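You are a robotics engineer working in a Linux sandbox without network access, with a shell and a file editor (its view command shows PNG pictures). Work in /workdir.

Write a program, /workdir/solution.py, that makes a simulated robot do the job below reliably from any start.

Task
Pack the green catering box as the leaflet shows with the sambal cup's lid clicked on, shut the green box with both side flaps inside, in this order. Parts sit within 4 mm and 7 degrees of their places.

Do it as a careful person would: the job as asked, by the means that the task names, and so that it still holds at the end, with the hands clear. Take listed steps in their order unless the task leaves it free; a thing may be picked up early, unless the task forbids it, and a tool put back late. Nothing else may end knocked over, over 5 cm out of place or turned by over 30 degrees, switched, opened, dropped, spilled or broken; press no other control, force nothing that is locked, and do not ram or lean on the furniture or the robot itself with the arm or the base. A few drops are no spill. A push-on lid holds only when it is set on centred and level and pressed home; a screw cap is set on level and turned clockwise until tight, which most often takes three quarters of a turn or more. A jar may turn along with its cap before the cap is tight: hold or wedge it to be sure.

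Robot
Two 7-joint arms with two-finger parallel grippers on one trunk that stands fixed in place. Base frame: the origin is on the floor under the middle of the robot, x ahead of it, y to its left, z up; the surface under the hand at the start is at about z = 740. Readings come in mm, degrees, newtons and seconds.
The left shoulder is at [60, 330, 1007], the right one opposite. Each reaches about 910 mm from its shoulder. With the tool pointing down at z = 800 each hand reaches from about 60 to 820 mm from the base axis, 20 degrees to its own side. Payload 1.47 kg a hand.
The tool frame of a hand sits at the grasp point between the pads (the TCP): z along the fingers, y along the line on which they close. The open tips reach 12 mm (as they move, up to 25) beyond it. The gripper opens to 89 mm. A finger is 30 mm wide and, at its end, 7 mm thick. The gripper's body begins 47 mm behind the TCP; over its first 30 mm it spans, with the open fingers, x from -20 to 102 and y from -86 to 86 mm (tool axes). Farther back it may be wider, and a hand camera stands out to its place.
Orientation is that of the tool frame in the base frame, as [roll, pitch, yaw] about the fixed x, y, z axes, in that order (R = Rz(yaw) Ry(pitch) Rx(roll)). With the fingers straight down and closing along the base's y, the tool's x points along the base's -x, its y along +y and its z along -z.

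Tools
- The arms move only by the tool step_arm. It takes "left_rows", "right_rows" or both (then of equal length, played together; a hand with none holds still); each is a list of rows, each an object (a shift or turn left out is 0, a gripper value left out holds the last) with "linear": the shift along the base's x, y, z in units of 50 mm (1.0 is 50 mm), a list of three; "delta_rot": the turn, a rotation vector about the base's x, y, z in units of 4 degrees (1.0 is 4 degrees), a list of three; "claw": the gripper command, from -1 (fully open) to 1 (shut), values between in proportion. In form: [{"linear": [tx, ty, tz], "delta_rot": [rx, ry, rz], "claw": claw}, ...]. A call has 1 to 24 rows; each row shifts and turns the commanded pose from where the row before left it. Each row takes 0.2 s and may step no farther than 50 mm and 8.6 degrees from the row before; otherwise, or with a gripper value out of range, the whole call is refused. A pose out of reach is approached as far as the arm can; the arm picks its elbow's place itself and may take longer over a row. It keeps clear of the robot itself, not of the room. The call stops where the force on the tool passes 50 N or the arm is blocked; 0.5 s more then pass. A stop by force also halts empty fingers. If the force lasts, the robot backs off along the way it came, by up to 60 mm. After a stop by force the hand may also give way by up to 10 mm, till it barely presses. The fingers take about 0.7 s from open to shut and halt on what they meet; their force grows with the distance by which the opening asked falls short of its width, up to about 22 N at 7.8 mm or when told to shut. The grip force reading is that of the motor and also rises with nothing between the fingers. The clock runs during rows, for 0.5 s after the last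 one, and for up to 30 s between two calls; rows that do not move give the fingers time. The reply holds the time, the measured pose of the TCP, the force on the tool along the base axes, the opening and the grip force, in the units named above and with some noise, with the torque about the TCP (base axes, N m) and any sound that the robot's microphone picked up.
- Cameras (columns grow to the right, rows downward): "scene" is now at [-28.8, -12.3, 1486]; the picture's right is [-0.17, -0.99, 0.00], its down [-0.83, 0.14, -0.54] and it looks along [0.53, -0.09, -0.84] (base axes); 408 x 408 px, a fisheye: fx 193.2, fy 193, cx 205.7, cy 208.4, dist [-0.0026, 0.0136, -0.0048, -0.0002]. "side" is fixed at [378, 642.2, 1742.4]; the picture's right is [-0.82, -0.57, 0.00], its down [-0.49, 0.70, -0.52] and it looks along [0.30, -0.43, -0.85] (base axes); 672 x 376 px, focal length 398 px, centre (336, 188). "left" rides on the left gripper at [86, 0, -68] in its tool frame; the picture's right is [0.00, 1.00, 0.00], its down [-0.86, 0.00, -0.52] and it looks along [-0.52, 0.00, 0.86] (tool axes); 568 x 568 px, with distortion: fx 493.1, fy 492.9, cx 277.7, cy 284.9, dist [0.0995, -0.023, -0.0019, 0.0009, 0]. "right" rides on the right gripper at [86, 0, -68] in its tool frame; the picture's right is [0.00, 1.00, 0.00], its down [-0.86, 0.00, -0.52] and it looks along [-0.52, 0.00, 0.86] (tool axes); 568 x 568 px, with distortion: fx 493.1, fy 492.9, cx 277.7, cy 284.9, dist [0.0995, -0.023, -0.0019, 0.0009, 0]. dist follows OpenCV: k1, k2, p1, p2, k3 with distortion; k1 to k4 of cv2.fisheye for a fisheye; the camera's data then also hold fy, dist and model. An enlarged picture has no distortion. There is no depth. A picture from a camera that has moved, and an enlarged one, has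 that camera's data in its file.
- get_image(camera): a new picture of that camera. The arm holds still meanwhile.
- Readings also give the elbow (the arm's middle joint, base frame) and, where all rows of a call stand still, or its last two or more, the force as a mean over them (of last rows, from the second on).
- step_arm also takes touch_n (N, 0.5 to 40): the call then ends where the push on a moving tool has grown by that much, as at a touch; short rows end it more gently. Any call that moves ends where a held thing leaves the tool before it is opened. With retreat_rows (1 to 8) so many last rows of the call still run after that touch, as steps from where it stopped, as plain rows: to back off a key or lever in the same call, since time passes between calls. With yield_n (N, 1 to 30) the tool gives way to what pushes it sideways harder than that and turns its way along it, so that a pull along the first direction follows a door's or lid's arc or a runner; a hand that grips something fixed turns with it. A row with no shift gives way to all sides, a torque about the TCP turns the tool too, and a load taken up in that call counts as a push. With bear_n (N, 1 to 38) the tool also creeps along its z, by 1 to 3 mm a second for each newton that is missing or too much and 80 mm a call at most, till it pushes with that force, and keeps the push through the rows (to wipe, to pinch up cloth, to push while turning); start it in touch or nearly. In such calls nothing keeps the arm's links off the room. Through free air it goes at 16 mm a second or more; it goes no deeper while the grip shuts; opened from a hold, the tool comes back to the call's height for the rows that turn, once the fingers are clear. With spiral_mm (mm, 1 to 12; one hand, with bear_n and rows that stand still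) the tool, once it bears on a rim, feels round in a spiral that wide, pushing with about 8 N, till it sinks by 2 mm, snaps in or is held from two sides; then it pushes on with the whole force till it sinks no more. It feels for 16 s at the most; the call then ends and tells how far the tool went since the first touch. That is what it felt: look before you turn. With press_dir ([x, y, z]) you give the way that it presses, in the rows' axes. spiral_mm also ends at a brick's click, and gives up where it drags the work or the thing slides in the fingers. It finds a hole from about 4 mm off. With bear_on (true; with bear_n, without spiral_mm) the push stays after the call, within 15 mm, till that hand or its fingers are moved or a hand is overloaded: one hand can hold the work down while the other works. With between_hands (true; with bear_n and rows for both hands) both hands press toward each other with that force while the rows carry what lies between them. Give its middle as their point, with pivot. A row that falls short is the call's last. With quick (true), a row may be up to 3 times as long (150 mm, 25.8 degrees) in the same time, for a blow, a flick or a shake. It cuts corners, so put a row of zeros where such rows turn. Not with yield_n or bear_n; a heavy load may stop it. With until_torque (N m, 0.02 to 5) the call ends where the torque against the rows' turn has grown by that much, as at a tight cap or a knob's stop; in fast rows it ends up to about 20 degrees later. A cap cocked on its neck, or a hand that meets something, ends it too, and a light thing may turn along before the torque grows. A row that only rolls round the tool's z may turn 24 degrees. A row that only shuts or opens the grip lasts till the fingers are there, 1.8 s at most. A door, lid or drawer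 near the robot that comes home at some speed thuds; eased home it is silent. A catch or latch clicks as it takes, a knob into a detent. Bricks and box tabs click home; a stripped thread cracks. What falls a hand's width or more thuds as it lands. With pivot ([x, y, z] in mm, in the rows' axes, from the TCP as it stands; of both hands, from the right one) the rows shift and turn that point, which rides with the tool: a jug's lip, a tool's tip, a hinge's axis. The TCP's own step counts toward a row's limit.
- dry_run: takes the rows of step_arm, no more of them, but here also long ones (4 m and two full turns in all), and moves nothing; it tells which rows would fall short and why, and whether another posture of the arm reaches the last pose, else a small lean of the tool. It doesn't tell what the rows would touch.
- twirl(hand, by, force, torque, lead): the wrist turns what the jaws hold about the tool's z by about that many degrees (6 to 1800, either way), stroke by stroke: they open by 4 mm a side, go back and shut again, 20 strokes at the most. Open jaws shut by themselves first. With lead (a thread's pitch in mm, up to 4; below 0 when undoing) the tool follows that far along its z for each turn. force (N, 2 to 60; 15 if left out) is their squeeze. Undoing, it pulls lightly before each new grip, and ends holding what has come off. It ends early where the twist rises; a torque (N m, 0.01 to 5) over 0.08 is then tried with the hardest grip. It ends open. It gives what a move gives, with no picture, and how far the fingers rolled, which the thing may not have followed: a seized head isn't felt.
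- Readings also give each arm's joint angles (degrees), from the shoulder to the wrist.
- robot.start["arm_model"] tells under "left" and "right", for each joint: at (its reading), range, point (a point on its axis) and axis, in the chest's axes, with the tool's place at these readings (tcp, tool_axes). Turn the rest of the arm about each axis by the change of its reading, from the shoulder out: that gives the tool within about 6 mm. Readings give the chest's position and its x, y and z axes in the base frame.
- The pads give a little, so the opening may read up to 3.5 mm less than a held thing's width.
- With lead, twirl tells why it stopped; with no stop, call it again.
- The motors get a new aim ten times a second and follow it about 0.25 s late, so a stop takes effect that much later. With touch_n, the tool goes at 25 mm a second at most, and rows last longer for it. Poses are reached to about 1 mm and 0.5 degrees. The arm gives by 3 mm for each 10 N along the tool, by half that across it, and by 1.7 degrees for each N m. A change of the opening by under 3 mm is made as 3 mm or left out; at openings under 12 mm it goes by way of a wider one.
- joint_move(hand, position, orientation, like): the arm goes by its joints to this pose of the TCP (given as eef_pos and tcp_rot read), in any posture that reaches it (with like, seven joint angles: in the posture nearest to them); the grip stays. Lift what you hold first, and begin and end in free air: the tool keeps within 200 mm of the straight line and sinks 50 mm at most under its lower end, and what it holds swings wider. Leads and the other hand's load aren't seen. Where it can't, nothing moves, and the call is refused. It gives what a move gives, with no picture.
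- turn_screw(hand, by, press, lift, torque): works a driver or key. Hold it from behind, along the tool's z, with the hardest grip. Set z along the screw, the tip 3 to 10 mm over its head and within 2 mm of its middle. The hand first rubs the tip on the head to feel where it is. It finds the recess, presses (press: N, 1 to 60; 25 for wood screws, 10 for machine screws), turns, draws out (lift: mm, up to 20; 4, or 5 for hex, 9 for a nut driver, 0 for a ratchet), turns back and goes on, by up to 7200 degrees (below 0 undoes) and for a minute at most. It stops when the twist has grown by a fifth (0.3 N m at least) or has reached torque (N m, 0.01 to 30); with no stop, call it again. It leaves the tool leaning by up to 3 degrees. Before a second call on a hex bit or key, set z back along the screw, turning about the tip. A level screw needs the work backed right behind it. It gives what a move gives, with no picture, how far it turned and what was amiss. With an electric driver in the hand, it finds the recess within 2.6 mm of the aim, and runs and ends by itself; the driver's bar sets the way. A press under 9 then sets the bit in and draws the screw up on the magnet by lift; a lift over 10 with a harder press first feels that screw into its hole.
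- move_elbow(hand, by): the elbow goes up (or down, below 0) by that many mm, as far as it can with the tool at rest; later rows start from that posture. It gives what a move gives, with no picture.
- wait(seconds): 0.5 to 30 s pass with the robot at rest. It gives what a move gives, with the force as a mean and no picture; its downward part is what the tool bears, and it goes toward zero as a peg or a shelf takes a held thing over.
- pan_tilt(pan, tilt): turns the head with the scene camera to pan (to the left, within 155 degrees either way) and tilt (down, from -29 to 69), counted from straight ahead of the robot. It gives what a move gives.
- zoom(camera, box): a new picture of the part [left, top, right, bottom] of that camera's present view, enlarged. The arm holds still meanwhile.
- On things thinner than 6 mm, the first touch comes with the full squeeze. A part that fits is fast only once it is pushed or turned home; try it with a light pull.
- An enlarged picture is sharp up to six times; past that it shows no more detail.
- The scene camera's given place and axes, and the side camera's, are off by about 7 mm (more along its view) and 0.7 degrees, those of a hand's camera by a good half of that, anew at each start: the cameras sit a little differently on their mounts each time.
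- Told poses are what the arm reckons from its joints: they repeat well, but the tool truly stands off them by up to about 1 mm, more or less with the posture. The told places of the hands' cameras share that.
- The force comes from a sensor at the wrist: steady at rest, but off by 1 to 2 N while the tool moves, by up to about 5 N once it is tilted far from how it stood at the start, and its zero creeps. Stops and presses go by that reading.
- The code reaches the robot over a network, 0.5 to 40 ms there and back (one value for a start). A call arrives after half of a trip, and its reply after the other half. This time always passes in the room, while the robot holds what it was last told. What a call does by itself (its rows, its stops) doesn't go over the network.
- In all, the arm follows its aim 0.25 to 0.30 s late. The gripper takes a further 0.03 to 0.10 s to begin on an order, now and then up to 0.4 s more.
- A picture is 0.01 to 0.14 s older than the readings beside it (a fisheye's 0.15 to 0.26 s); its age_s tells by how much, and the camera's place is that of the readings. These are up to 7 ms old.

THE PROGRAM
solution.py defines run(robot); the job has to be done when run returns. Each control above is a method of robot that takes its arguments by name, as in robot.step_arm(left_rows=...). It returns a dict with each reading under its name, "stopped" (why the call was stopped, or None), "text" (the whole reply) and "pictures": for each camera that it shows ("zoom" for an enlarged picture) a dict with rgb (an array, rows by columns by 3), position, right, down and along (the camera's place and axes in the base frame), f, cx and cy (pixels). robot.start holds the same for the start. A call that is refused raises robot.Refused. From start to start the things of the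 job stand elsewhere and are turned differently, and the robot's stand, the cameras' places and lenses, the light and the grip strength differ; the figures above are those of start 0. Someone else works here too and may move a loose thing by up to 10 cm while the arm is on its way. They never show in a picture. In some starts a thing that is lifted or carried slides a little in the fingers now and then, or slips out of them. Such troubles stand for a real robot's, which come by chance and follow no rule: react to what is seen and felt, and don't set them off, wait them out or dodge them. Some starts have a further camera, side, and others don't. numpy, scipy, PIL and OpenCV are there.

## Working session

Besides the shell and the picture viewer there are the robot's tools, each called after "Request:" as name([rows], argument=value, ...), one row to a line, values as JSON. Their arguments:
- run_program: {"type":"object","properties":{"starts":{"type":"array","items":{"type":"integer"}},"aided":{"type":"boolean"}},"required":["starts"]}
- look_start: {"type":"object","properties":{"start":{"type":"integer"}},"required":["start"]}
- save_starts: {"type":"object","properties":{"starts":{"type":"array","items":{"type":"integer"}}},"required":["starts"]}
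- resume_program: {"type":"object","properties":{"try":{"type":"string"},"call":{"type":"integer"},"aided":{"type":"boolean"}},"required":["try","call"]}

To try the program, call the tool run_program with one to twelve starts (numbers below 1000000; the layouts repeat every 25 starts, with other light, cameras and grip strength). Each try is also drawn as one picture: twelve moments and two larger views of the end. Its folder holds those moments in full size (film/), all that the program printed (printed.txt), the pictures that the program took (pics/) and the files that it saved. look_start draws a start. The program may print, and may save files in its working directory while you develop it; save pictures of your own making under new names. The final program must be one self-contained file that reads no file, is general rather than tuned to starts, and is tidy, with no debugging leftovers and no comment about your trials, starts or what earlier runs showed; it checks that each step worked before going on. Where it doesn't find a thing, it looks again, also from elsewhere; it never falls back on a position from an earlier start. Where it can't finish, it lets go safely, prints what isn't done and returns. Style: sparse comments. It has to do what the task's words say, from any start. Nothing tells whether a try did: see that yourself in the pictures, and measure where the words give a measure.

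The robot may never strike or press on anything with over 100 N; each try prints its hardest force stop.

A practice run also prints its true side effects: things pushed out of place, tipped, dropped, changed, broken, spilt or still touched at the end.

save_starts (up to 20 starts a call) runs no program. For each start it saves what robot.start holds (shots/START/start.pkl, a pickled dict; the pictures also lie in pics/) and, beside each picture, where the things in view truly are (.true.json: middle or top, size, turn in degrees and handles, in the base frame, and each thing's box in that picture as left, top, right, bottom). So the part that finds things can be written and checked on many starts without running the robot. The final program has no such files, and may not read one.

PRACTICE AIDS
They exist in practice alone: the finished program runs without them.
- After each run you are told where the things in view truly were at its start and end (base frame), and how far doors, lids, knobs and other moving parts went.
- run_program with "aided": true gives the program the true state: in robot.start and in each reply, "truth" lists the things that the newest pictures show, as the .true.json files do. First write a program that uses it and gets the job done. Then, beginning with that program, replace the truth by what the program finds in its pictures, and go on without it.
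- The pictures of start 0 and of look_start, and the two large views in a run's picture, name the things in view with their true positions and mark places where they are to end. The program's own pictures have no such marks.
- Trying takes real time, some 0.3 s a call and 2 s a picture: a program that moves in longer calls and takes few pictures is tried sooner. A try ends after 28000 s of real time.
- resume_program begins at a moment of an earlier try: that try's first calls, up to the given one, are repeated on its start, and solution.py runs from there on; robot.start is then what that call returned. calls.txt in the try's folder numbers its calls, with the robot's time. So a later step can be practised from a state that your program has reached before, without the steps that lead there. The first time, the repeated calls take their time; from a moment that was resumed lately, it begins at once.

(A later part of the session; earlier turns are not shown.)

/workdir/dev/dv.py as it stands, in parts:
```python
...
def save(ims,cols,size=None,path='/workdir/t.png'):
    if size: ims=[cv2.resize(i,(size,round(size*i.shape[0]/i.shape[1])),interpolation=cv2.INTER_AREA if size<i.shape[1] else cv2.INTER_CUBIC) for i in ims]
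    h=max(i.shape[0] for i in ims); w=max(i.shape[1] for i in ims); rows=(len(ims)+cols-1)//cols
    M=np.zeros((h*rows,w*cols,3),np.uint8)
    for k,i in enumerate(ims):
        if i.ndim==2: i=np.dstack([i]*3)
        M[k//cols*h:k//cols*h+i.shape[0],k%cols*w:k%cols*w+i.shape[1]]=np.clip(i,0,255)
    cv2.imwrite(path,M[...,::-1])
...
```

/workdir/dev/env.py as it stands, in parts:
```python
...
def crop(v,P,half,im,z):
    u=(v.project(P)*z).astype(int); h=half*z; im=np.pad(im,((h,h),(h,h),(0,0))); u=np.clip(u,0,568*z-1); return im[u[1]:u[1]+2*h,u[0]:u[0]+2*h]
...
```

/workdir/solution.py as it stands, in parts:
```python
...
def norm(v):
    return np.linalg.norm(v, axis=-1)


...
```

Request:
run_program(starts=[143,144,145,146,147,148,149,150,151,152,153,154])

```text
start 143: the program ran to its end; ended at 918 s after 583 calls; force stops 0; side effects: none; picture: runs/069_start143/film.png
truly, at the start (base frame, mm): green catering box middle [492.0, -158.0, 769.0], turned -38.0 degrees; divided liner middle [755.0, -47.0, 753.0], turned 169.0 degrees; paper rice parcel middle [652.0, 316.0, 764.0], turned -79.0 degrees; baby cucumber middle [830.0, -215.0, 756.0], turned -18.0 degrees; fried drumstick middle [673.0, 208.0, 760.0], turned -71.0 degrees; sambal cup middle [583.0, -383.0, 755.0], turned 115.0 degrees; fried tofu middle [821.0, -280.0, 758.0], turned -103.0 degrees; fried tempeh middle [813.0, -342.0, 760.0], turned -94.0 degrees; sambal cup lid middle [455.0, -324.0, 745.0], turned -120.0 degrees; lid side flap middle [448.0, -15.0, 856.0], turned to -0.0 degrees (shut 101.0, open 0.0); box lid middle [546.0, -90.0, 865.0], turned to -8.1 degrees (shut 97.0, open 0.0); lid side flap middle [640.0, -168.0, 856.0], turned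 to -0.0 degrees (shut 101.0, open 0.0); shallow steel dish middle [664.0, 252.0, 746.0], turned -79.0 degrees
truly, at the end (base frame, mm): green catering box middle [433.0, 0.0, 769.0], turned -90.0 degrees; divided liner middle [431.0, 0.0, 754.0], turned -90.0 degrees; paper rice parcel middle [450.0, 57.0, 763.0], turned 90.0 degrees; baby cucumber middle [390.0, 55.0, 756.0], turned 90.0 degrees; fried drumstick middle [466.0, -31.0, 760.0], turned -90.0 degrees; sambal cup middle [407.0, 1.0, 758.0], turned -105.0 degrees; fried tofu middle [407.0, -42.0, 758.0], turned 91.0 degrees; fried tempeh middle [406.0, -73.0, 759.0], turned -90.0 degrees; sambal cup lid middle [407.0, 1.0, 772.0], turned -119.0 degrees; lid side flap middle [442.0, -99.0, 775.0], turned to 96.9 degrees (shut 101.0, open 0.0); lid side flap middle [442.0, 99.0, 775.0], turned to 96.9 degrees (shut 101.0, open 0.0)
truly, parts that move: lid side flap turns from 101 (shut) to 0 (open) degrees: -0 at the start, -0 to -0 on the way, -0 at the end; box lid turns from 97 (shut) to 0 (open) degrees: -8.1 at the start, -10.4 to 98 on the way, 98 at the end; lid side flap turns from 101 (shut) to 0 (open) degrees: -0 at the start, -0 to -0 on the way, -0 at the end; lid side flap turns from 101 (shut) to 0 (open) degrees: -0 at the start, -0 to -0 on the way, -0 at the end; lid side flap turns from 101 (shut) to 0 (open) degrees: -0 at the start, -0 to -0 on the way, -0 at the end; lid side flap turns from 101 (shut) to 0 (open) degrees: -0 at the start, -0 to -0 on the way, -0 at the end; lid side flap turns from 101 (shut) to 0 (open) degrees: -0 at the start, -0 to -0 on the way, -0 at the end; lid side flap turns from 101 (shut) to 0 (open) degrees: -0 at the start, -0 to -0 on the way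, -0 at the end
Trying again: stopped in row 5 (left hand): the force on the tool changed by as much as was asked; the commanded pose now lies on the row's line, as far along as the tool got
The box is packed and shut.

start 144: the program ran to its end; ended at 843 s after 532 calls; force stops 0; side effects: none; picture: runs/069_start144/film.png
truly, at the start (base frame, mm): green catering box middle [477.0, 37.0, 769.0], turned 48.0 degrees; divided liner middle [442.0, 410.0, 753.0], turned 127.0 degrees; paper rice parcel middle [721.0, 366.0, 764.0], turned -83.0 degrees; baby cucumber middle [780.0, -22.0, 756.0], turned -3.0 degrees; fried drumstick middle [734.0, 257.0, 760.0], turned -75.0 degrees; sambal cup middle [724.0, 127.0, 755.0], turned -161.0 degrees; fried tofu middle [788.0, -86.0, 758.0], turned -88.0 degrees; fried tempeh middle [796.0, -149.0, 760.0], turned -79.0 degrees; sambal cup lid middle [488.0, -196.0, 745.0], turned -22.0 degrees; lid side flap middle [497.0, 185.0, 856.0], turned to -0.0 degrees (shut 101.0, open 0.0); lid side flap middle [333.0, 2.0, 856.0], turned to -0.0 degrees (shut 101.0, open 0.0); box lid middle [413.0, 95.0, 865.0], turned to -8.1 degrees (shut 97.0, open 0.0); shallow steel dish middle [729.0, 301.0, 746.0], turned -83.0 degrees
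truly, at the end (base frame, mm): green catering box middle [430.0, 37.0, 769.0], turned -90.0 degrees; divided liner middle [427.0, 38.0, 754.0], turned -90.0 degrees; paper rice parcel middle [445.0, 95.0, 763.0], turned 91.0 degrees; baby cucumber middle [386.0, 91.0, 756.0], turned 94.0 degrees; fried drumstick middle [463.0, 7.0, 760.0], turned -92.0 degrees; sambal cup middle [403.0, 38.0, 758.0], turned 137.0 degrees; fried tofu middle [404.0, -5.0, 758.0], turned 91.0 degrees; fried tempeh middle [403.0, -36.0, 759.0], turned 91.0 degrees; sambal cup lid middle [403.0, 38.0, 772.0], turned -18.0 degrees; lid side flap middle [437.0, 136.0, 775.0], turned to 96.9 degrees (shut 101.0, open 0.0)
truly, parts that move: lid side flap turns from 101 (shut) to 0 (open) degrees: -0 at the start, -0 to -0 on the way, -0 at the end; lid side flap turns from 101 (shut) to 0 (open) degrees: -0 at the start, -0 to -0 on the way, -0 at the end; box lid turns from 97 (shut) to 0 (open) degrees: -8.1 at the start, -11.5 to 98 on the way, 98 at the end; lid side flap turns from 101 (shut) to 0 (open) degrees: -0 at the start, -0 to 96.9 on the way, 96.9 at the end; lid side flap turns from 101 (shut) to 0 (open) degrees: -0 at the start, -0 to -0 on the way, -0 at the end; lid side flap turns from 101 (shut) to 0 (open) degrees: -0 at the start, -0 to -0 on the way, -0 at the end; lid side flap turns from 101 (shut) to 0 (open) degrees: -0 at the start, -0 to -0 on the way, -0 at the end; lid side flap turns from 101 (shut) to 0 (open) degrees: -0 at the start, -0 to -0 on the way, -0 at the end
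The box is packed and shut.

start 145: the program ran to its end; ended at 984 s after 616 calls; force stops 0; side effects: none; picture: runs/069_start145/film.png
truly, at the start (base frame, mm): green catering box middle [504.0, -25.0, 769.0], turned 33.0 degrees; divided liner middle [492.0, 235.0, 753.0], turned 120.0 degrees; paper rice parcel middle [720.0, 388.0, 764.0], turned -93.0 degrees; baby cucumber middle [734.0, -212.0, 756.0], turned 7.0 degrees; fried drumstick middle [715.0, 278.0, 760.0], turned -85.0 degrees; sambal cup middle [703.0, -12.0, 755.0], turned 127.0 degrees; fried tofu middle [753.0, -274.0, 758.0], turned -78.0 degrees; fried tempeh middle [771.0, -335.0, 760.0], turned -69.0 degrees; sambal cup lid middle [571.0, -237.0, 745.0], turned 168.0 degrees; lid side flap middle [355.0, -22.0, 856.0], turned to -0.0 degrees (shut 101.0, open 0.0); box lid middle [457.0, 47.0, 865.0], turned to -8.1 degrees (shut 97.0, open 0.0); lid side flap middle [561.0, 112.0, 856.0], turned to -0.0 degrees (shut 101.0, open 0.0); shallow steel dish middle [753.0, -274.0, 746.0], turned -73.0 degrees; shallow steel dish middle [717.0, 323.0, 746.0], turned -93.0 degrees
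truly, at the end (base frame, mm): green catering box middle [432.0, -34.0, 769.0], turned -105.0 degrees; divided liner middle [432.0, -36.0, 754.0], turned -106.0 degrees; paper rice parcel middle [463.0, 14.0, 763.0], turned 75.0 degrees; baby cucumber middle [407.0, 29.0, 756.0], turned 75.0 degrees; fried drumstick middle [456.0, -74.0, 760.0], turned -102.0 degrees; sambal cup middle [408.0, -28.0, 758.0], turned 17.0 degrees; fried tofu middle [396.0, -69.0, 758.0], turned 75.0 degrees; fried tempeh middle [389.0, -99.0, 759.0], turned 75.0 degrees; sambal cup lid middle [408.0, -28.0, 772.0], turned 117.0 degrees; lid side flap middle [415.0, -132.0, 775.0], turned to 96.9 degrees (shut 101.0, open 0.0)
truly, parts that move: lid side flap turns from 101 (shut) to 0 (open) degrees: -0 at the start, -0 to -0 on the way, -0 at the end; box lid turns from 97 (shut) to 0 (open) degrees: -8.1 at the start, -12.1 to 98 on the way, 98 at the end; lid side flap turns from 101 (shut) to 0 (open) degrees: -0 at the start, -0 to -0 on the way, -0 at the end; lid side flap turns from 101 (shut) to 0 (open) degrees: -0 at the start, -0 to 96.9 on the way, 96.9 at the end; lid side flap turns from 101 (shut) to 0 (open) degrees: -0 at the start, -0 to -0 on the way, -0 at the end; lid side flap turns from 101 (shut) to 0 (open) degrees: -0 at the start, -0 to -0 on the way, -0 at the end; lid side flap turns from 101 (shut) to 0 (open) degrees: -0 at the start, -0 to -0 on the way, -0 at the end; lid side flap turns from 101 (shut) to 0 (open) degrees: -0 at the start, -0 to -0 on the way, -0 at the end
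Trying again: the liner is not between the fingers
The box is packed and shut.

start 146: the program ran to its end; ended at 967 s after 609 calls; force stops 0; side effects: none; picture: runs/069_start146/film.png
truly, at the start (base frame, mm): green catering box middle [515.0, 52.0, 769.0], turned 12.0 degrees; divided liner middle [425.0, 327.0, 753.0], turned 134.0 degrees; paper rice parcel middle [706.0, 357.0, 764.0], turned -101.0 degrees; baby cucumber middle [654.0, -192.0, 756.0], turned -14.0 degrees; fried drumstick middle [685.0, 249.0, 760.0], turned -93.0 degrees; sambal cup middle [473.0, -127.0, 755.0], turned -158.0 degrees; fried tofu middle [650.0, -257.0, 758.0], turned -99.0 degrees; fried tempeh middle [646.0, -320.0, 760.0], turned -90.0 degrees; sambal cup lid middle [788.0, -88.0, 745.0], turned -73.0 degrees; box lid middle [496.0, 137.0, 865.0], turned to -8.1 degrees (shut 97.0, open 0.0); lid side flap middle [377.0, 108.0, 856.0], turned to -0.0 degrees (shut 101.0, open 0.0); lid side flap middle [617.0, 161.0, 856.0], turned to -0.0 degrees (shut 101.0, open 0.0); shallow steel dish middle [650.0, -257.0, 746.0], turned -94.0 degrees; shallow steel dish middle [694.0, 294.0, 746.0], turned -101.0 degrees
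truly, at the end (base frame, mm): green catering box middle [462.0, 34.0, 769.0], turned -90.0 degrees; divided liner middle [461.0, 34.0, 754.0], turned -90.0 degrees; paper rice parcel middle [478.0, 91.0, 763.0], turned 92.0 degrees; baby cucumber middle [420.0, 90.0, 756.0], turned 89.0 degrees; fried drumstick middle [496.0, 4.0, 760.0], turned -89.0 degrees; sambal cup middle [437.0, 35.0, 758.0], turned -35.0 degrees; fried tofu middle [436.0, -8.0, 758.0], turned -88.0 degrees; fried tempeh middle [437.0, -40.0, 759.0], turned -90.0 degrees; sambal cup lid middle [437.0, 35.0, 772.0], turned -130.0 degrees; lid side flap middle [470.0, 133.0, 775.0], turned to 96.9 degrees (shut 101.0, open 0.0)
truly, parts that move: box lid turns from 97 (shut) to 0 (open) degrees: -8.1 at the start, -11.5 to 98 on the way, 98 at the end; lid side flap turns from 101 (shut) to 0 (open) degrees: -0 at the start, -0 to -0 on the way, -0 at the end; lid side flap turns from 101 (shut) to 0 (open) degrees: -0 at the start, -0 to -0 on the way, -0 at the end; lid side flap turns from 101 (shut) to 0 (open) degrees: -0 at the start, -0 to -0 on the way, -0 at the end; lid side flap turns from 101 (shut) to 0 (open) degrees: -0 at the start, -0 to -0 on the way, -0 at the end; lid side flap turns from 101 (shut) to 0 (open) degrees: -0 at the start, -0 to -0 on the way, -0 at the end; lid side flap turns from 101 (shut) to 0 (open) degrees: -0 at the start, -0 to -0 on the way, -0 at the end; lid side flap turns from 101 (shut) to 0 (open) degrees: -0 at the start, -0 to -0 on the way, -0 at the end
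Trying again: the liner is not between the fingers
Trying again: the rice slipped out of the fingers
Trying again: the tofu slipped out of the fingers
The box is packed and shut.

start 147: the program ran to its end; ended at 900 s after 587 calls; force stops 0; side effects: none; picture: runs/069_start147/film.png
truly, at the start (base frame, mm): green catering box middle [551.0, -87.0, 769.0], turned 23.0 degrees; divided liner middle [512.0, 119.0, 753.0], turned -20.0 degrees; paper rice parcel middle [722.0, 272.0, 764.0], turned -85.0 degrees; baby cucumber middle [742.0, -296.0, 756.0], turned 14.0 degrees; fried drumstick middle [732.0, 163.0, 760.0], turned -77.0 degrees; sambal cup middle [434.0, -311.0, 755.0], turned -46.0 degrees; fried tofu middle [769.0, -355.0, 758.0], turned -71.0 degrees; fried tempeh middle [795.0, -412.0, 760.0], turned -62.0 degrees; sambal cup lid middle [599.0, -251.0, 745.0], turned -68.0 degrees; box lid middle [518.0, -7.0, 865.0], turned to -8.1 degrees (shut 97.0, open 0.0); lid side flap middle [632.0, 38.0, 856.0], turned to -0.0 degrees (shut 101.0, open 0.0); shallow steel dish middle [728.0, 207.0, 746.0], turned -85.0 degrees
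truly, at the end (base frame, mm): green catering box middle [433.0, 2.0, 769.0], turned -90.0 degrees; divided liner middle [433.0, 1.0, 754.0], turned -90.0 degrees; paper rice parcel middle [451.0, 58.0, 763.0], turned 91.0 degrees; baby cucumber middle [391.0, 58.0, 756.0], turned 91.0 degrees; fried drumstick middle [467.0, -29.0, 760.0], turned -91.0 degrees; sambal cup middle [408.0, 2.0, 758.0], turned 52.0 degrees; fried tofu middle [408.0, -40.0, 758.0], turned -89.0 degrees; fried tempeh middle [407.0, -72.0, 759.0], turned -89.0 degrees; sambal cup lid middle [408.0, 2.0, 772.0], turned 50.0 degrees; lid side flap middle [442.0, 100.0, 775.0], turned to 96.9 degrees (shut 101.0, open 0.0); lid side flap middle [441.0, -97.0, 775.0], turned to 96.9 degrees (shut 101.0, open 0.0)
truly, parts that move: box lid turns from 97 (shut) to 0 (open) degrees: -8.1 at the start, -10.7 to 98 on the way, 98 at the end; lid side flap turns from 101 (shut) to 0 (open) degrees: -0 at the start, -0.1 to -0 on the way, -0.1 at the end; lid side flap turns from 101 (shut) to 0 (open) degrees: -0 at the start, -0 to -0 on the way, -0 at the end; lid side flap turns from 101 (shut) to 0 (open) degrees: -0 at the start, -0 to -0 on the way, -0 at the end; lid side flap turns from 101 (shut) to 0 (open) degrees: -0 at the start, -0.1 to 101.9 on the way, 96.4 at the end; lid side flap turns from 101 (shut) to 0 (open) degrees: -0 at the start, -0 to -0 on the way, -0 at the end; lid side flap turns from 101 (shut) to 0 (open) degrees: -0 at the start, -0 to -0 on the way, -0 at the end; lid side flap turns from 101 (shut) to 0 (open) degrees: -0 at the start, -0 to -0 on the way, -0 at the end
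Trying again: stopped in row 5 (left hand): the force on the tool changed by as much as was asked; the commanded pose now lies on the row's line, as far along as the tool got
Trying again: the drumstick slipped out of the fingers
The box is packed and shut.

start 148: the program ran to its end; ended at 1158 s after 741 calls; force stops 0; side effects: none; picture: runs/069_start148/film.png
truly, at the start (base frame, mm): green catering box middle [417.0, 98.0, 769.0], turned -111.0 degrees; divided liner middle [460.0, 361.0, 753.0], turned 3.0 degrees; paper rice parcel middle [730.0, 368.0, 764.0], turned -95.0 degrees; baby cucumber middle [604.0, -73.0, 756.0], turned -9.0 degrees; fried drumstick middle [720.0, 258.0, 760.0], turned -87.0 degrees; sambal cup middle [797.0, -143.0, 755.0], turned -89.0 degrees; fried tofu middle [605.0, -138.0, 758.0], turned -94.0 degrees; fried tempeh middle [606.0, -201.0, 760.0], turned -85.0 degrees; sambal cup lid middle [401.0, -198.0, 745.0], turned 141.0 degrees; lid side flap middle [540.0, 182.0, 856.0], turned to -0.0 degrees (shut 101.0, open 0.0); lid side flap middle [450.0, -47.0, 856.0], turned to -0.0 degrees (shut 101.0, open 0.0); box lid middle [497.0, 66.0, 865.0], turned to -8.1 degrees (shut 97.0, open 0.0); shallow steel dish middle [605.0, -138.0, 746.0], turned -89.0 degrees; shallow steel dish middle [724.0, 303.0, 746.0], turned -95.0 degrees
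truly, at the end (base frame, mm): green catering box middle [398.0, 0.0, 769.0], turned -90.0 degrees; divided liner middle [397.0, 0.0, 754.0], turned -91.0 degrees; paper rice parcel middle [415.0, 55.0, 763.0], turned 90.0 degrees; baby cucumber middle [357.0, 57.0, 756.0], turned 90.0 degrees; fried drumstick middle [431.0, -31.0, 760.0], turned -90.0 degrees; sambal cup middle [373.0, 0.0, 758.0], turned -179.0 degrees; fried tofu middle [373.0, -42.0, 758.0], turned -89.0 degrees; fried tempeh middle [372.0, -73.0, 759.0], turned 90.0 degrees; sambal cup lid middle [373.0, 0.0, 772.0], turned -161.0 degrees; lid side flap middle [406.0, -99.0, 775.0], turned to 96.9 degrees (shut 101.0, open 0.0); lid side flap middle [406.0, 99.0, 775.0], turned to 96.9 degrees (shut 101.0, open 0.0)
truly, parts that move: lid side flap turns from 101 (shut) to 0 (open) degrees: -0 at the start, -0 to -0 on the way, -0 at the end; lid side flap turns from 101 (shut) to 0 (open) degrees: -0 at the start, -0 to -0 on the way, -0 at the end; box lid turns from 97 (shut) to 0 (open) degrees: -8.1 at the start, -11 to 98 on the way, 98 at the end; lid side flap turns from 101 (shut) to 0 (open) degrees: -0 at the start, -0 to -0 on the way, -0 at the end; lid side flap turns from 101 (shut) to 0 (open) degrees: -0 at the start, -0 to -0 on the way, -0 at the end; lid side flap turns from 101 (shut) to 0 (open) degrees: -0 at the start, -0 to -0 on the way, -0 at the end; lid side flap turns from 101 (shut) to 0 (open) degrees: -0 at the start, -0 to -0 on the way, -0 at the end; lid side flap turns from 101 (shut) to 0 (open) degrees: -0 at the start, -0 to -0 on the way, -0 at the end
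Trying again: the tempeh slipped out of the fingers
Trying again: the tempeh slipped out of the fingers
The box is packed and shut.

start 149: the program ran to its end; ended at 862 s after 535 calls; force stops 0; side effects: none; picture: runs/069_start149/film.png
truly, at the start (base frame, mm): green catering box middle [500.0, 121.0, 769.0], turned -163.0 degrees; divided liner middle [553.0, 426.0, 753.0], turned -94.0 degrees; paper rice parcel middle [740.0, 405.0, 764.0], turned -98.0 degrees; baby cucumber middle [680.0, -134.0, 756.0], turned -28.0 degrees; fried drumstick middle [724.0, 296.0, 760.0], turned -90.0 degrees; sambal cup middle [644.0, -19.0, 755.0], turned -107.0 degrees; fried tofu middle [661.0, -195.0, 758.0], turned -113.0 degrees; fried tempeh middle [642.0, -256.0, 760.0], turned -104.0 degrees; sambal cup lid middle [798.0, -307.0, 745.0], turned -151.0 degrees; lid side flap middle [408.0, 4.0, 856.0], turned to -0.0 degrees (shut 101.0, open 0.0); box lid middle [525.0, 38.0, 865.0], turned to -8.1 degrees (shut 97.0, open 0.0); lid side flap middle [642.0, 76.0, 856.0], turned to -0.0 degrees (shut 101.0, open 0.0); shallow steel dish middle [730.0, 341.0, 746.0], turned -98.0 degrees; shallow steel dish middle [661.0, -195.0, 746.0], turned -108.0 degrees
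truly, at the end (base frame, mm): green catering box middle [396.0, -2.0, 769.0], turned -89.0 degrees; divided liner middle [395.0, -2.0, 754.0], turned -90.0 degrees; paper rice parcel middle [413.0, 55.0, 763.0], turned -89.0 degrees; baby cucumber middle [354.0, 53.0, 756.0], turned 90.0 degrees; fried drumstick middle [430.0, -33.0, 760.0], turned -87.0 degrees; sambal cup middle [371.0, -2.0, 758.0], turned -113.0 degrees; fried tofu middle [372.0, -44.0, 758.0], turned -89.0 degrees; fried tempeh middle [372.0, -75.0, 759.0], turned -92.0 degrees; sambal cup lid middle [371.0, -2.0, 772.0], turned -58.0 degrees; lid side flap middle [406.0, -100.0, 775.0], turned to 96.9 degrees (shut 101.0, open 0.0); lid side flap middle [403.0, 97.0, 775.0], turned to 96.9 degrees (shut 101.0, open 0.0)
truly, parts that move: lid side flap turns from 101 (shut) to 0 (open) degrees: -0 at the start, -0 to -0 on the way, -0 at the end; box lid turns from 97 (shut) to 0 (open) degrees: -8.1 at the start, -10.3 to 98 on the way, 98 at the end; lid side flap turns from 101 (shut) to 0 (open) degrees: -0 at the start, -0 to -0 on the way, -0 at the end; lid side flap turns from 101 (shut) to 0 (open) degrees: -0 at the start, -0 to -0 on the way, -0 at the end; lid side flap turns from 101 (shut) to 0 (open) degrees: -0 at the start, -0 to -0 on the way, -0 at the end; lid side flap turns from 101 (shut) to 0 (open) degrees: -0 at the start, -0 to -0 on the way, -0 at the end; lid side flap turns from 101 (shut) to 0 (open) degrees: -0 at the start, -0 to -0 on the way, -0 at the end; lid side flap turns from 101 (shut) to 0 (open) degrees: -0 at the start, -0 to -0 on the way, -0 at the end
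Trying again: stopped in row 5 (right hand): the force on the tool changed by as much as was asked; the commanded pose now lies on the row's line, as far along as the tool got
The box is packed and shut.

start 150: the program ran to its end; ended at 770 s after 474 calls; force stops 0; side effects: none; picture: runs/069_start150/film.png
truly, at the start (base frame, mm): green catering box middle [452.0, 110.0, 769.0], turned -27.0 degrees; divided liner middle [453.0, 335.0, 753.0], turned 92.0 degrees; paper rice parcel middle [698.0, 314.0, 764.0], turned -96.0 degrees; baby cucumber middle [607.0, -249.0, 756.0], turned -17.0 degrees; fried drumstick middle [686.0, 205.0, 760.0], turned -88.0 degrees; sambal cup middle [609.0, -97.0, 755.0], turned -180.0 degrees; fried tofu middle [599.0, -314.0, 758.0], turned -102.0 degrees; fried tempeh middle [591.0, -376.0, 760.0], turned -93.0 degrees; sambal cup lid middle [810.0, 31.0, 745.0], turned 100.0 degrees; box lid middle [491.0, 187.0, 865.0], turned to -8.1 degrees (shut 97.0, open 0.0); lid side flap middle [381.0, 241.0, 856.0], turned to -0.0 degrees (shut 101.0, open 0.0); lid side flap middle [600.0, 129.0, 856.0], turned to -0.0 degrees (shut 101.0, open 0.0); shallow steel dish middle [691.0, 249.0, 746.0], turned -96.0 degrees
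truly, at the end (base frame, mm): green catering box middle [399.0, 0.0, 769.0], turned -90.0 degrees; divided liner middle [398.0, -1.0, 754.0], turned -91.0 degrees; paper rice parcel middle [416.0, 56.0, 763.0], turned 89.0 degrees; baby cucumber middle [360.0, 55.0, 756.0], turned 89.0 degrees; fried drumstick middle [432.0, -31.0, 760.0], turned -90.0 degrees; sambal cup middle [375.0, 1.0, 758.0], turned -57.0 degrees; fried tofu middle [374.0, -43.0, 758.0], turned -89.0 degrees; fried tempeh middle [372.0, -73.0, 759.0], turned -90.0 degrees; sambal cup lid middle [375.0, 1.0, 772.0], turned 11.0 degrees; lid side flap middle [407.0, 99.0, 775.0], turned to 96.9 degrees (shut 101.0, open 0.0); lid side flap middle [408.0, -98.0, 775.0], turned to 96.9 degrees (shut 101.0, open 0.0)
truly, parts that move: box lid turns from 97 (shut) to 0 (open) degrees: -8.1 at the start, -11.7 to 98 on the way, 98 at the end; lid side flap turns from 101 (shut) to 0 (open) degrees: -0 at the start, -0 to -0 on the way, -0 at the end; lid side flap turns from 101 (shut) to 0 (open) degrees: -0 at the start, -0 to -0 on the way, -0 at the end; lid side flap turns from 101 (shut) to 0 (open) degrees: -0 at the start, -0 to -0 on the way, -0 at the end; lid side flap turns from 101 (shut) to 0 (open) degrees: -0 at the start, -0 to -0 on the way, -0 at the end; lid side flap turns from 101 (shut) to 0 (open) degrees: -0 at the start, -0 to -0 on the way, -0 at the end; lid side flap turns from 101 (shut) to 0 (open) degrees: -0 at the start, -0 to -0 on the way, -0 at the end; lid side flap turns from 101 (shut) to 0 (open) degrees: -0 at the start, -0 to -0 on the way, -0 at the end
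The box is packed and shut.

start 151: the program ran to its end; ended at 863 s after 549 calls; force stops 0; side effects: none; picture: runs/069_start151/film.png
truly, at the start (base frame, mm): green catering box middle [616.0, 5.0, 769.0], turned 97.0 degrees; divided liner middle [415.0, 288.0, 753.0], turned -171.0 degrees; paper rice parcel middle [703.0, 417.0, 764.0], turned -83.0 degrees; baby cucumber middle [684.0, -200.0, 756.0], turned -32.0 degrees; fried drumstick middle [716.0, 308.0, 760.0], turned -75.0 degrees; sambal cup middle [772.0, 139.0, 755.0], turned 129.0 degrees; fried tofu middle [659.0, -260.0, 758.0], turned -117.0 degrees; fried tempeh middle [635.0, -318.0, 760.0], turned -108.0 degrees; sambal cup lid middle [509.0, -171.0, 745.0], turned -100.0 degrees; lid side flap middle [516.0, 116.0, 856.0], turned to -0.0 degrees (shut 101.0, open 0.0); shallow steel dish middle [711.0, 353.0, 746.0], turned -83.0 degrees; lid side flap middle [548.0, -128.0, 856.0], turned to -0.0 degrees (shut 101.0, open 0.0); box lid middle [530.0, -6.0, 865.0], turned to -8.1 degrees (shut 97.0, open 0.0); leaflet middle [909.0, 440.0, 873.0], turned -88.0 degrees
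truly, at the end (base frame, mm): green catering box middle [465.0, 35.0, 769.0], turned -90.0 degrees; divided liner middle [465.0, 35.0, 754.0], turned -90.0 degrees; paper rice parcel middle [482.0, 91.0, 763.0], turned 91.0 degrees; baby cucumber middle [424.0, 90.0, 756.0], turned 90.0 degrees; fried drumstick middle [499.0, 5.0, 760.0], turned -89.0 degrees; fried tofu middle [440.0, -8.0, 758.0], turned -88.0 degrees; fried tempeh middle [440.0, -37.0, 759.0], turned -89.0 degrees; sambal cup lid middle [441.0, 34.0, 772.0], turned -66.0 degrees; lid side flap middle [474.0, 134.0, 775.0], turned to 96.9 degrees (shut 101.0, open 0.0)
truly, parts that move: lid side flap turns from 101 (shut) to 0 (open) degrees: -0 at the start, -0 to -0 on the way, -0 at the end; lid side flap turns from 101 (shut) to 0 (open) degrees: -0 at the start, -0 to -0 on the way, -0 at the end; box lid turns from 97 (shut) to 0 (open) degrees: -8.1 at the start, -10.6 to 98 on the way, 98 at the end; lid side flap turns from 101 (shut) to 0 (open) degrees: -0 at the start, -0 to -0 on the way, -0 at the end; lid side flap turns from 101 (shut) to 0 (open) degrees: -0 at the start, -0 to -0 on the way, -0 at the end; lid side flap turns from 101 (shut) to 0 (open) degrees: -0 at the start, -0 to -0 on the way, -0 at the end; lid side flap turns from 101 (shut) to 0 (open) degrees: -0 at the start, -0 to -0 on the way, -0 at the end; lid side flap turns from 101 (shut) to 0 (open) degrees: -0 at the start, -0 to -0 on the way, -0 at the end
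Trying again: stopped in row 4 (left hand): the force on the tool changed by as much as was asked; the commanded pose now lies on the row's line, as far along as the tool got
The box is packed and shut.

start 152: the program ran to its end; ended at 938 s after 587 calls; force stops 0; side effects: none; picture: runs/069_start152/film.png
truly, at the start (base frame, mm): green catering box middle [413.0, 93.0, 769.0], turned 41.0 degrees; divided liner middle [543.0, 384.0, 753.0], turned -62.0 degrees; paper rice parcel middle [736.0, 353.0, 764.0], turned -91.0 degrees; baby cucumber middle [648.0, -220.0, 756.0], turned -17.0 degrees; fried drumstick middle [735.0, 243.0, 760.0], turned -83.0 degrees; sambal cup middle [537.0, -82.0, 755.0], turned 150.0 degrees; fried tofu middle [640.0, -285.0, 758.0], turned -102.0 degrees; fried tempeh middle [633.0, -347.0, 760.0], turned -93.0 degrees; sambal cup lid middle [636.0, 93.0, 745.0], turned -65.0 degrees; lid side flap middle [451.0, 237.0, 856.0], turned to -0.0 degrees (shut 101.0, open 0.0); box lid middle [357.0, 159.0, 865.0], turned to -8.1 degrees (shut 97.0, open 0.0); lid side flap middle [265.0, 77.0, 856.0], turned to -0.0 degrees (shut 101.0, open 0.0); shallow steel dish middle [640.0, -285.0, 746.0], turned -97.0 degrees
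truly, at the end (base frame, mm): green catering box middle [368.0, 0.0, 769.0], turned -89.0 degrees; divided liner middle [367.0, 1.0, 754.0], turned -89.0 degrees; paper rice parcel middle [384.0, 58.0, 763.0], turned 93.0 degrees; baby cucumber middle [326.0, 56.0, 756.0], turned 91.0 degrees; fried drumstick middle [403.0, -30.0, 760.0], turned -88.0 degrees; sambal cup middle [342.0, 0.0, 758.0], turned -139.0 degrees; fried tofu middle [343.0, -42.0, 758.0], turned -87.0 degrees; fried tempeh middle [344.0, -72.0, 759.0], turned -89.0 degrees; sambal cup lid middle [342.0, 0.0, 772.0], turned -149.0 degrees; lid side flap middle [376.0, 99.0, 775.0], turned to 96.9 degrees (shut 101.0, open 0.0); lid side flap middle [378.0, -99.0, 775.0], turned to 96.9 degrees (shut 101.0, open 0.0)
truly, parts that move: lid side flap turns from 101 (shut) to 0 (open) degrees: -0 at the start, -0 to -0 on the way, -0 at the end; box lid turns from 97 (shut) to 0 (open) degrees: -8.1 at the start, -10.8 to 98 on the way, 98 at the end; lid side flap turns from 101 (shut) to 0 (open) degrees: -0 at the start, -0 to -0 on the way, -0 at the end; lid side flap turns from 101 (shut) to 0 (open) degrees: -0 at the start, -0 to -0 on the way, -0 at the end; lid side flap turns from 101 (shut) to 0 (open) degrees: -0 at the start, -0 to -0 on the way, -0 at the end; lid side flap turns from 101 (shut) to 0 (open) degrees: -0 at the start, -0 to -0 on the way, -0 at the end; lid side flap turns from 101 (shut) to 0 (open) degrees: -0 at the start, -0 to -0 on the way, -0 at the end; lid side flap turns from 101 (shut) to 0 (open) degrees: -0 at the start, -0 to -0 on the way, -0 at the end
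The box is packed and shut.

start 153: the program ran to its end; ended at 821 s after 519 calls; force stops 0; side effects: none; picture: runs/069_start153/film.png
truly, at the start (base frame, mm): green catering box middle [506.0, 7.0, 769.0], turned 111.0 degrees; divided liner middle [439.0, 311.0, 753.0], turned 115.0 degrees; paper rice parcel middle [726.0, 358.0, 764.0], turned -106.0 degrees; baby cucumber middle [679.0, -245.0, 756.0], turned 12.0 degrees; fried drumstick middle [696.0, 252.0, 760.0], turned -98.0 degrees; sambal cup middle [438.0, -222.0, 755.0], turned -96.0 degrees; fried tofu middle [703.0, -306.0, 758.0], turned -73.0 degrees; fried tempeh middle [727.0, -364.0, 760.0], turned -64.0 degrees; sambal cup lid middle [505.0, -175.0, 745.0], turned -8.0 degrees; lid side flap middle [472.0, -137.0, 856.0], turned to -0.0 degrees (shut 101.0, open 0.0); lid side flap middle [384.0, 92.0, 856.0], turned to -0.0 degrees (shut 101.0, open 0.0); box lid middle [426.0, -24.0, 865.0], turned to -8.1 degrees (shut 97.0, open 0.0); shallow steel dish middle [708.0, 296.0, 746.0], turned -106.0 degrees; shallow steel dish middle [703.0, -306.0, 746.0], turned -68.0 degrees
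truly, at the end (base frame, mm): green catering box middle [461.0, -2.0, 769.0], turned -74.0 degrees; divided liner middle [461.0, -4.0, 754.0], turned -74.0 degrees; paper rice parcel middle [463.0, 57.0, 763.0], turned -76.0 degrees; baby cucumber middle [407.0, 39.0, 756.0], turned 105.0 degrees; fried drumstick middle [503.0, -25.0, 760.0], turned -75.0 degrees; fried tofu middle [450.0, -51.0, 758.0], turned -72.0 degrees; fried tempeh middle [457.0, -81.0, 759.0], turned -75.0 degrees; sambal cup lid middle [438.0, -10.0, 772.0], turned 97.0 degrees; lid side flap middle [442.0, 95.0, 775.0], turned to 96.9 degrees (shut 101.0, open 0.0)
truly, parts that move: lid side flap turns from 101 (shut) to 0 (open) degrees: -0 at the start, -0 to -0 on the way, -0 at the end; lid side flap turns from 101 (shut) to 0 (open) degrees: -0 at the start, -0 to -0 on the way, -0 at the end; box lid turns from 97 (shut) to 0 (open) degrees: -8.1 at the start, -10.8 to 98 on the way, 98 at the end; lid side flap turns from 101 (shut) to 0 (open) degrees: -0 at the start, -0 to -0 on the way, -0 at the end; lid side flap turns from 101 (shut) to 0 (open) degrees: -0 at the start, -0 to -0 on the way, -0 at the end; lid side flap turns from 101 (shut) to 0 (open) degrees: -0 at the start, -0 to -0 on the way, -0 at the end; lid side flap turns from 101 (shut) to 0 (open) degrees: -0 at the start, -0 to -0 on the way, -0 at the end; lid side flap turns from 101 (shut) to 0 (open) degrees: -0 at the start, -0 to -0 on the way, -0 at the end
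The box is packed and shut.

start 154: the program ran to its end; ended at 993 s after 608 calls; force stops 0; side effects: none; picture: runs/069_start154/film.png
truly, at the start (base frame, mm): green catering box middle [490.0, -71.0, 769.0], turned -44.0 degrees; divided liner middle [809.0, -7.0, 753.0], turned 105.0 degrees; paper rice parcel middle [576.0, 343.0, 764.0], turned -66.0 degrees; baby cucumber middle [775.0, -210.0, 756.0], turned -15.0 degrees; fried drumstick middle [620.0, 242.0, 760.0], turned -58.0 degrees; sambal cup middle [660.0, 23.0, 755.0], turned -137.0 degrees; fried tofu middle [770.0, -274.0, 758.0], turned -100.0 degrees; fried tempeh middle [764.0, -337.0, 760.0], turned -91.0 degrees; sambal cup lid middle [648.0, -335.0, 745.0], turned -144.0 degrees; lid side flap middle [461.0, 76.0, 856.0], turned to -0.0 degrees (shut 101.0, open 0.0); box lid middle [550.0, -9.0, 865.0], turned to -8.1 degrees (shut 97.0, open 0.0); shallow steel dish middle [602.0, 283.0, 746.0], turned -66.0 degrees; lid side flap middle [637.0, -96.0, 856.0], turned to -0.0 degrees (shut 101.0, open 0.0)
truly, at the end (base frame, mm): green catering box middle [399.0, 0.0, 769.0], turned -90.0 degrees; divided liner middle [399.0, -1.0, 754.0], turned -91.0 degrees; paper rice parcel middle [418.0, 56.0, 763.0], turned 89.0 degrees; baby cucumber middle [358.0, 54.0, 756.0], turned 87.0 degrees; fried drumstick middle [433.0, -31.0, 760.0], turned -91.0 degrees; sambal cup middle [374.0, 0.0, 758.0], turned 123.0 degrees; fried tofu middle [374.0, -41.0, 758.0], turned -90.0 degrees; fried tempeh middle [373.0, -73.0, 759.0], turned -92.0 degrees; lid side flap middle [408.0, 99.0, 775.0], turned to 96.9 degrees (shut 101.0, open 0.0); lid side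 flap middle [407.0, -99.0, 775.0], turned to 96.9 degrees (shut 101.0, open 0.0)
truly, parts that move: lid side flap turns from 101 (shut) to 0 (open) degrees: -0 at the start, -0 to -0 on the way, -0 at the end; box lid turns from 97 (shut) to 0 (open) degrees: -8.1 at the start, -11.6 to 98 on the way, 98 at the end; lid side flap turns from 101 (shut) to 0 (open) degrees: -0 at the start, -0 to -0 on the way, -0 at the end; lid side flap turns from 101 (shut) to 0 (open) degrees: -0 at the start, -0 to -0 on the way, -0 at the end; lid side flap turns from 101 (shut) to 0 (open) degrees: -0 at the start, -0 to -0 on the way, -0 at the end; lid side flap turns from 101 (shut) to 0 (open) degrees: -0 at the start, -0 to -0 on the way, -0 at the end; lid side flap turns from 101 (shut) to 0 (open) degrees: -0 at the start, -0 to -0 on the way, -0 at the end; lid side flap turns from 101 (shut) to 0 (open) degrees: -0 at the start, -0 to -0 on the way, -0 at the end
Trying again: stopped in row 4 (right hand): the force on the tool changed by as much as was asked; the commanded pose now lies on the row's line, as far along as the tool got
The box is packed and shut.
```

```bash
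cd /workdir; ls runs/069_start143; cp solution.py solution_069.py
cat > /tmp/chk.py <<'E'
import numpy as np
D={
143:((433,0,-90),(431,0,-90),(450,57,90),(390,55,90),(466,-31,-90),(407,1),(407,-42,91),(406,-73,-90)),
144:((430,37,-90),(427,38,-90),(445,95,91),(386,91,94),(463,7,-92),(403,38),(404,-5,91),(403,-36,91)),
145:((432,-34,-105),(432,-36,-106),(463,14,75),(407,29,75),(456,-74,-102),(408,-28),(396,-69,75),(389,-99,75)),
146:((462,34,-90),(461,34,-90),(478,91,92),(420,90,89),(496,4,-89),(437,35),(436,-8,-88),(437,-40,-90)),
147:((433,2,-90),(433,1,-90),(451,58,91),(391,58,91),(467,-29,-91),(408,2),(408,-40,-89),(407,-72,-89)),
148:((398,0,-90),(397,0,-91),(415,55,90),(357,57,90),(431,-31,-90),(373,0),(373,-42,-89),(372,-73,90)),
149:((396,-2,-89),(395,-2,-90),(413,55,-89),(354,53,90),(430,-33,-87),(371,-2),(372,-44,-89),(372,-75,-92)),
150:((399,0,-90),(398,-1,-91),(416,56,89),(360,55,89),(432,-31,-90),(375,1),(374,-43,-89),(372,-73,-90)),
151:((465,35,-90),(465,35,-90),(482,91,91),(424,90,90),(499,5,-89),(441,34),(440,-8,-88),(440,-37,-89)),
152:((368,0,-89),(367,1,-89),(384,58,93),(326,56,91),(403,-30,-88),(342,0),(343,-42,-87),(344,-72,-89)),
153:((461,-2,-74),(461,-4,-74),(463,57,-76),(407,39,105),(503,-25,-75),(438,-10),(450,-51,-72),(457,-81,-75)),
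154:((399,0,-90),(399,-1,-91),(418,56,89),(358,54,87),(433,-31,-91),(374,0),(374,-41,-90),(373,-73,-92))}
P=dict(liner=(0,0),rice=(-55.8,17.7),cuc=(-55.6,-40.8),drum=(30.9,33.5),cup=(0.4,-24.5),tofu=(42.4,-25),temp=(72.8,-25))
for s,v in D.items():
    out=[]
    for ref in (0,1):
        b=v[ref]; a=np.radians(b[2]); R=np.array([[np.cos(a),np.sin(a)],[-np.sin(a),np.cos(a)]])
        e={n:(np.linalg.norm(R@(np.array(t[:2])-b[:2])-p), abs((t[2]-b[2]+90)%180-90) if len(t)>2 else 0) for (n,p),t in zip(P.items(),v[1:])}
        w=max(e,key=lambda n:e[n][0]); out.append(f"{'box liner'.split()[ref]}: worst {w} {e[w][0]:.1f} mm, turn {max(x[1] for x in e.values()):.0f}")
    print(s,*out,sep=' | ')
E
python3 /tmp/chk.py
```

```text
calls.txt
film
film.png
pics
printed.txt
solution.py
143 | box: worst cuc 2.3 mm, turn 1 | liner: worst rice 1.8 mm, turn 1
144 | box: worst cuc 3.6 mm, turn 4 | liner: worst cuc 2.6 mm, turn 4
145 | box: worst liner 2.0 mm, turn 3 | liner: worst rice 1.9 mm, turn 4
146 | box: worst rice 2.1 mm, turn 2 | liner: worst drum 1.7 mm, turn 2
147 | box: worst temp 1.6 mm, turn 1 | liner: worst cuc 1.8 mm, turn 1
148 | box: worst cuc 1.4 mm, turn 1 | liner: worst tofu 1.7 mm, turn 2
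149 | box: worst liner 1.0 mm, turn 3 | liner: worst tofu 2.0 mm, turn 3
150 | box: worst temp 2.0 mm, turn 1 | liner: worst cup 2.5 mm, turn 2
151 | box: worst drum 1.0 mm, turn 2 | liner: worst drum 1.0 mm, turn 2
152 | box: worst rice 2.0 mm, turn 2 | liner: worst drum 2.1 mm, turn 2
153 | box: worst drum 2.8 mm, turn 2 | liner: worst rice 2.5 mm, turn 2
154 | box: worst cuc 1.6 mm, turn 3 | liner: worst tofu 2.1 mm, turn 2
```

View /workdir/runs/069_start144/film.png

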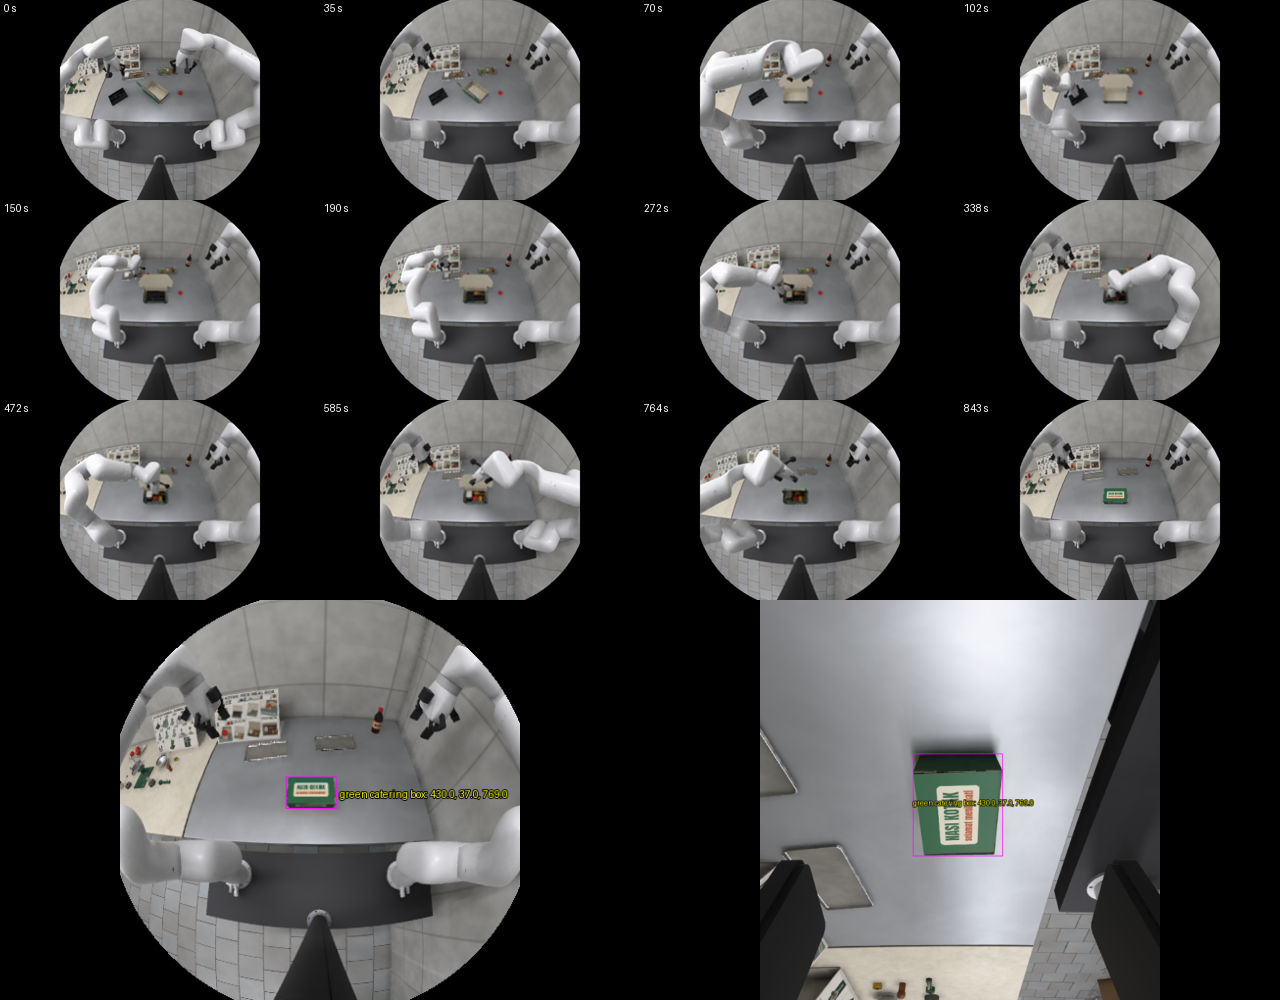

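```bash
cd /workdir; export OMP_NUM_THREADS=1; ls runs/069_start143/film runs/069_start143/pics | head -40; ls runs/069_start143/pics | wc -l; head -5 runs/069_start143/calls.txt | cut -c1-300; python3 - <<'E'
from PIL import Image, ImageDraw
M=Image.new('RGB',(1600,1200))
for i,s in enumerate(range(143,155)):
    im=Image.open(f'runs/069_start{s}/film.png').convert('RGB'); w,h=im.size
    c=im.crop((760,600,1160,1000)); ImageDraw.Draw(c).text((5,5),str(s),fill=(255,255,0))
    M.paste(c,(400*(i%4),400*(i//4)))
M.save('/tmp/ends069.png')
E
```

```text
runs/069_start143/film:
00_0s.png
01_47s.png
02_72s.png
03_114s.png
04_164s.png
05_231s.png
06_292s.png
07_408s.png
08_563s.png
09_733s.png
10_817s.png
11_918s.png

runs/069_start143/pics:
000_left.json
000_left.png
000_right.json
000_right.png
000_scene.json
000_scene.png
000_side.json
000_side.png
002_left.json
002_left.png
005_right.json
005_right.png
007_left.json
007_left.png
009_right.json
009_right.png
011_left.json
011_left.png
014_right.json
014_right.png
017_left.json
017_left.png
021_right.json
021_right.png
024_right.json
240
1 3.9 s joint_move
2 3.9 s get_image
3 7.6 s joint_move
4 7.6 s get_image
5 9.2 s joint_move
```

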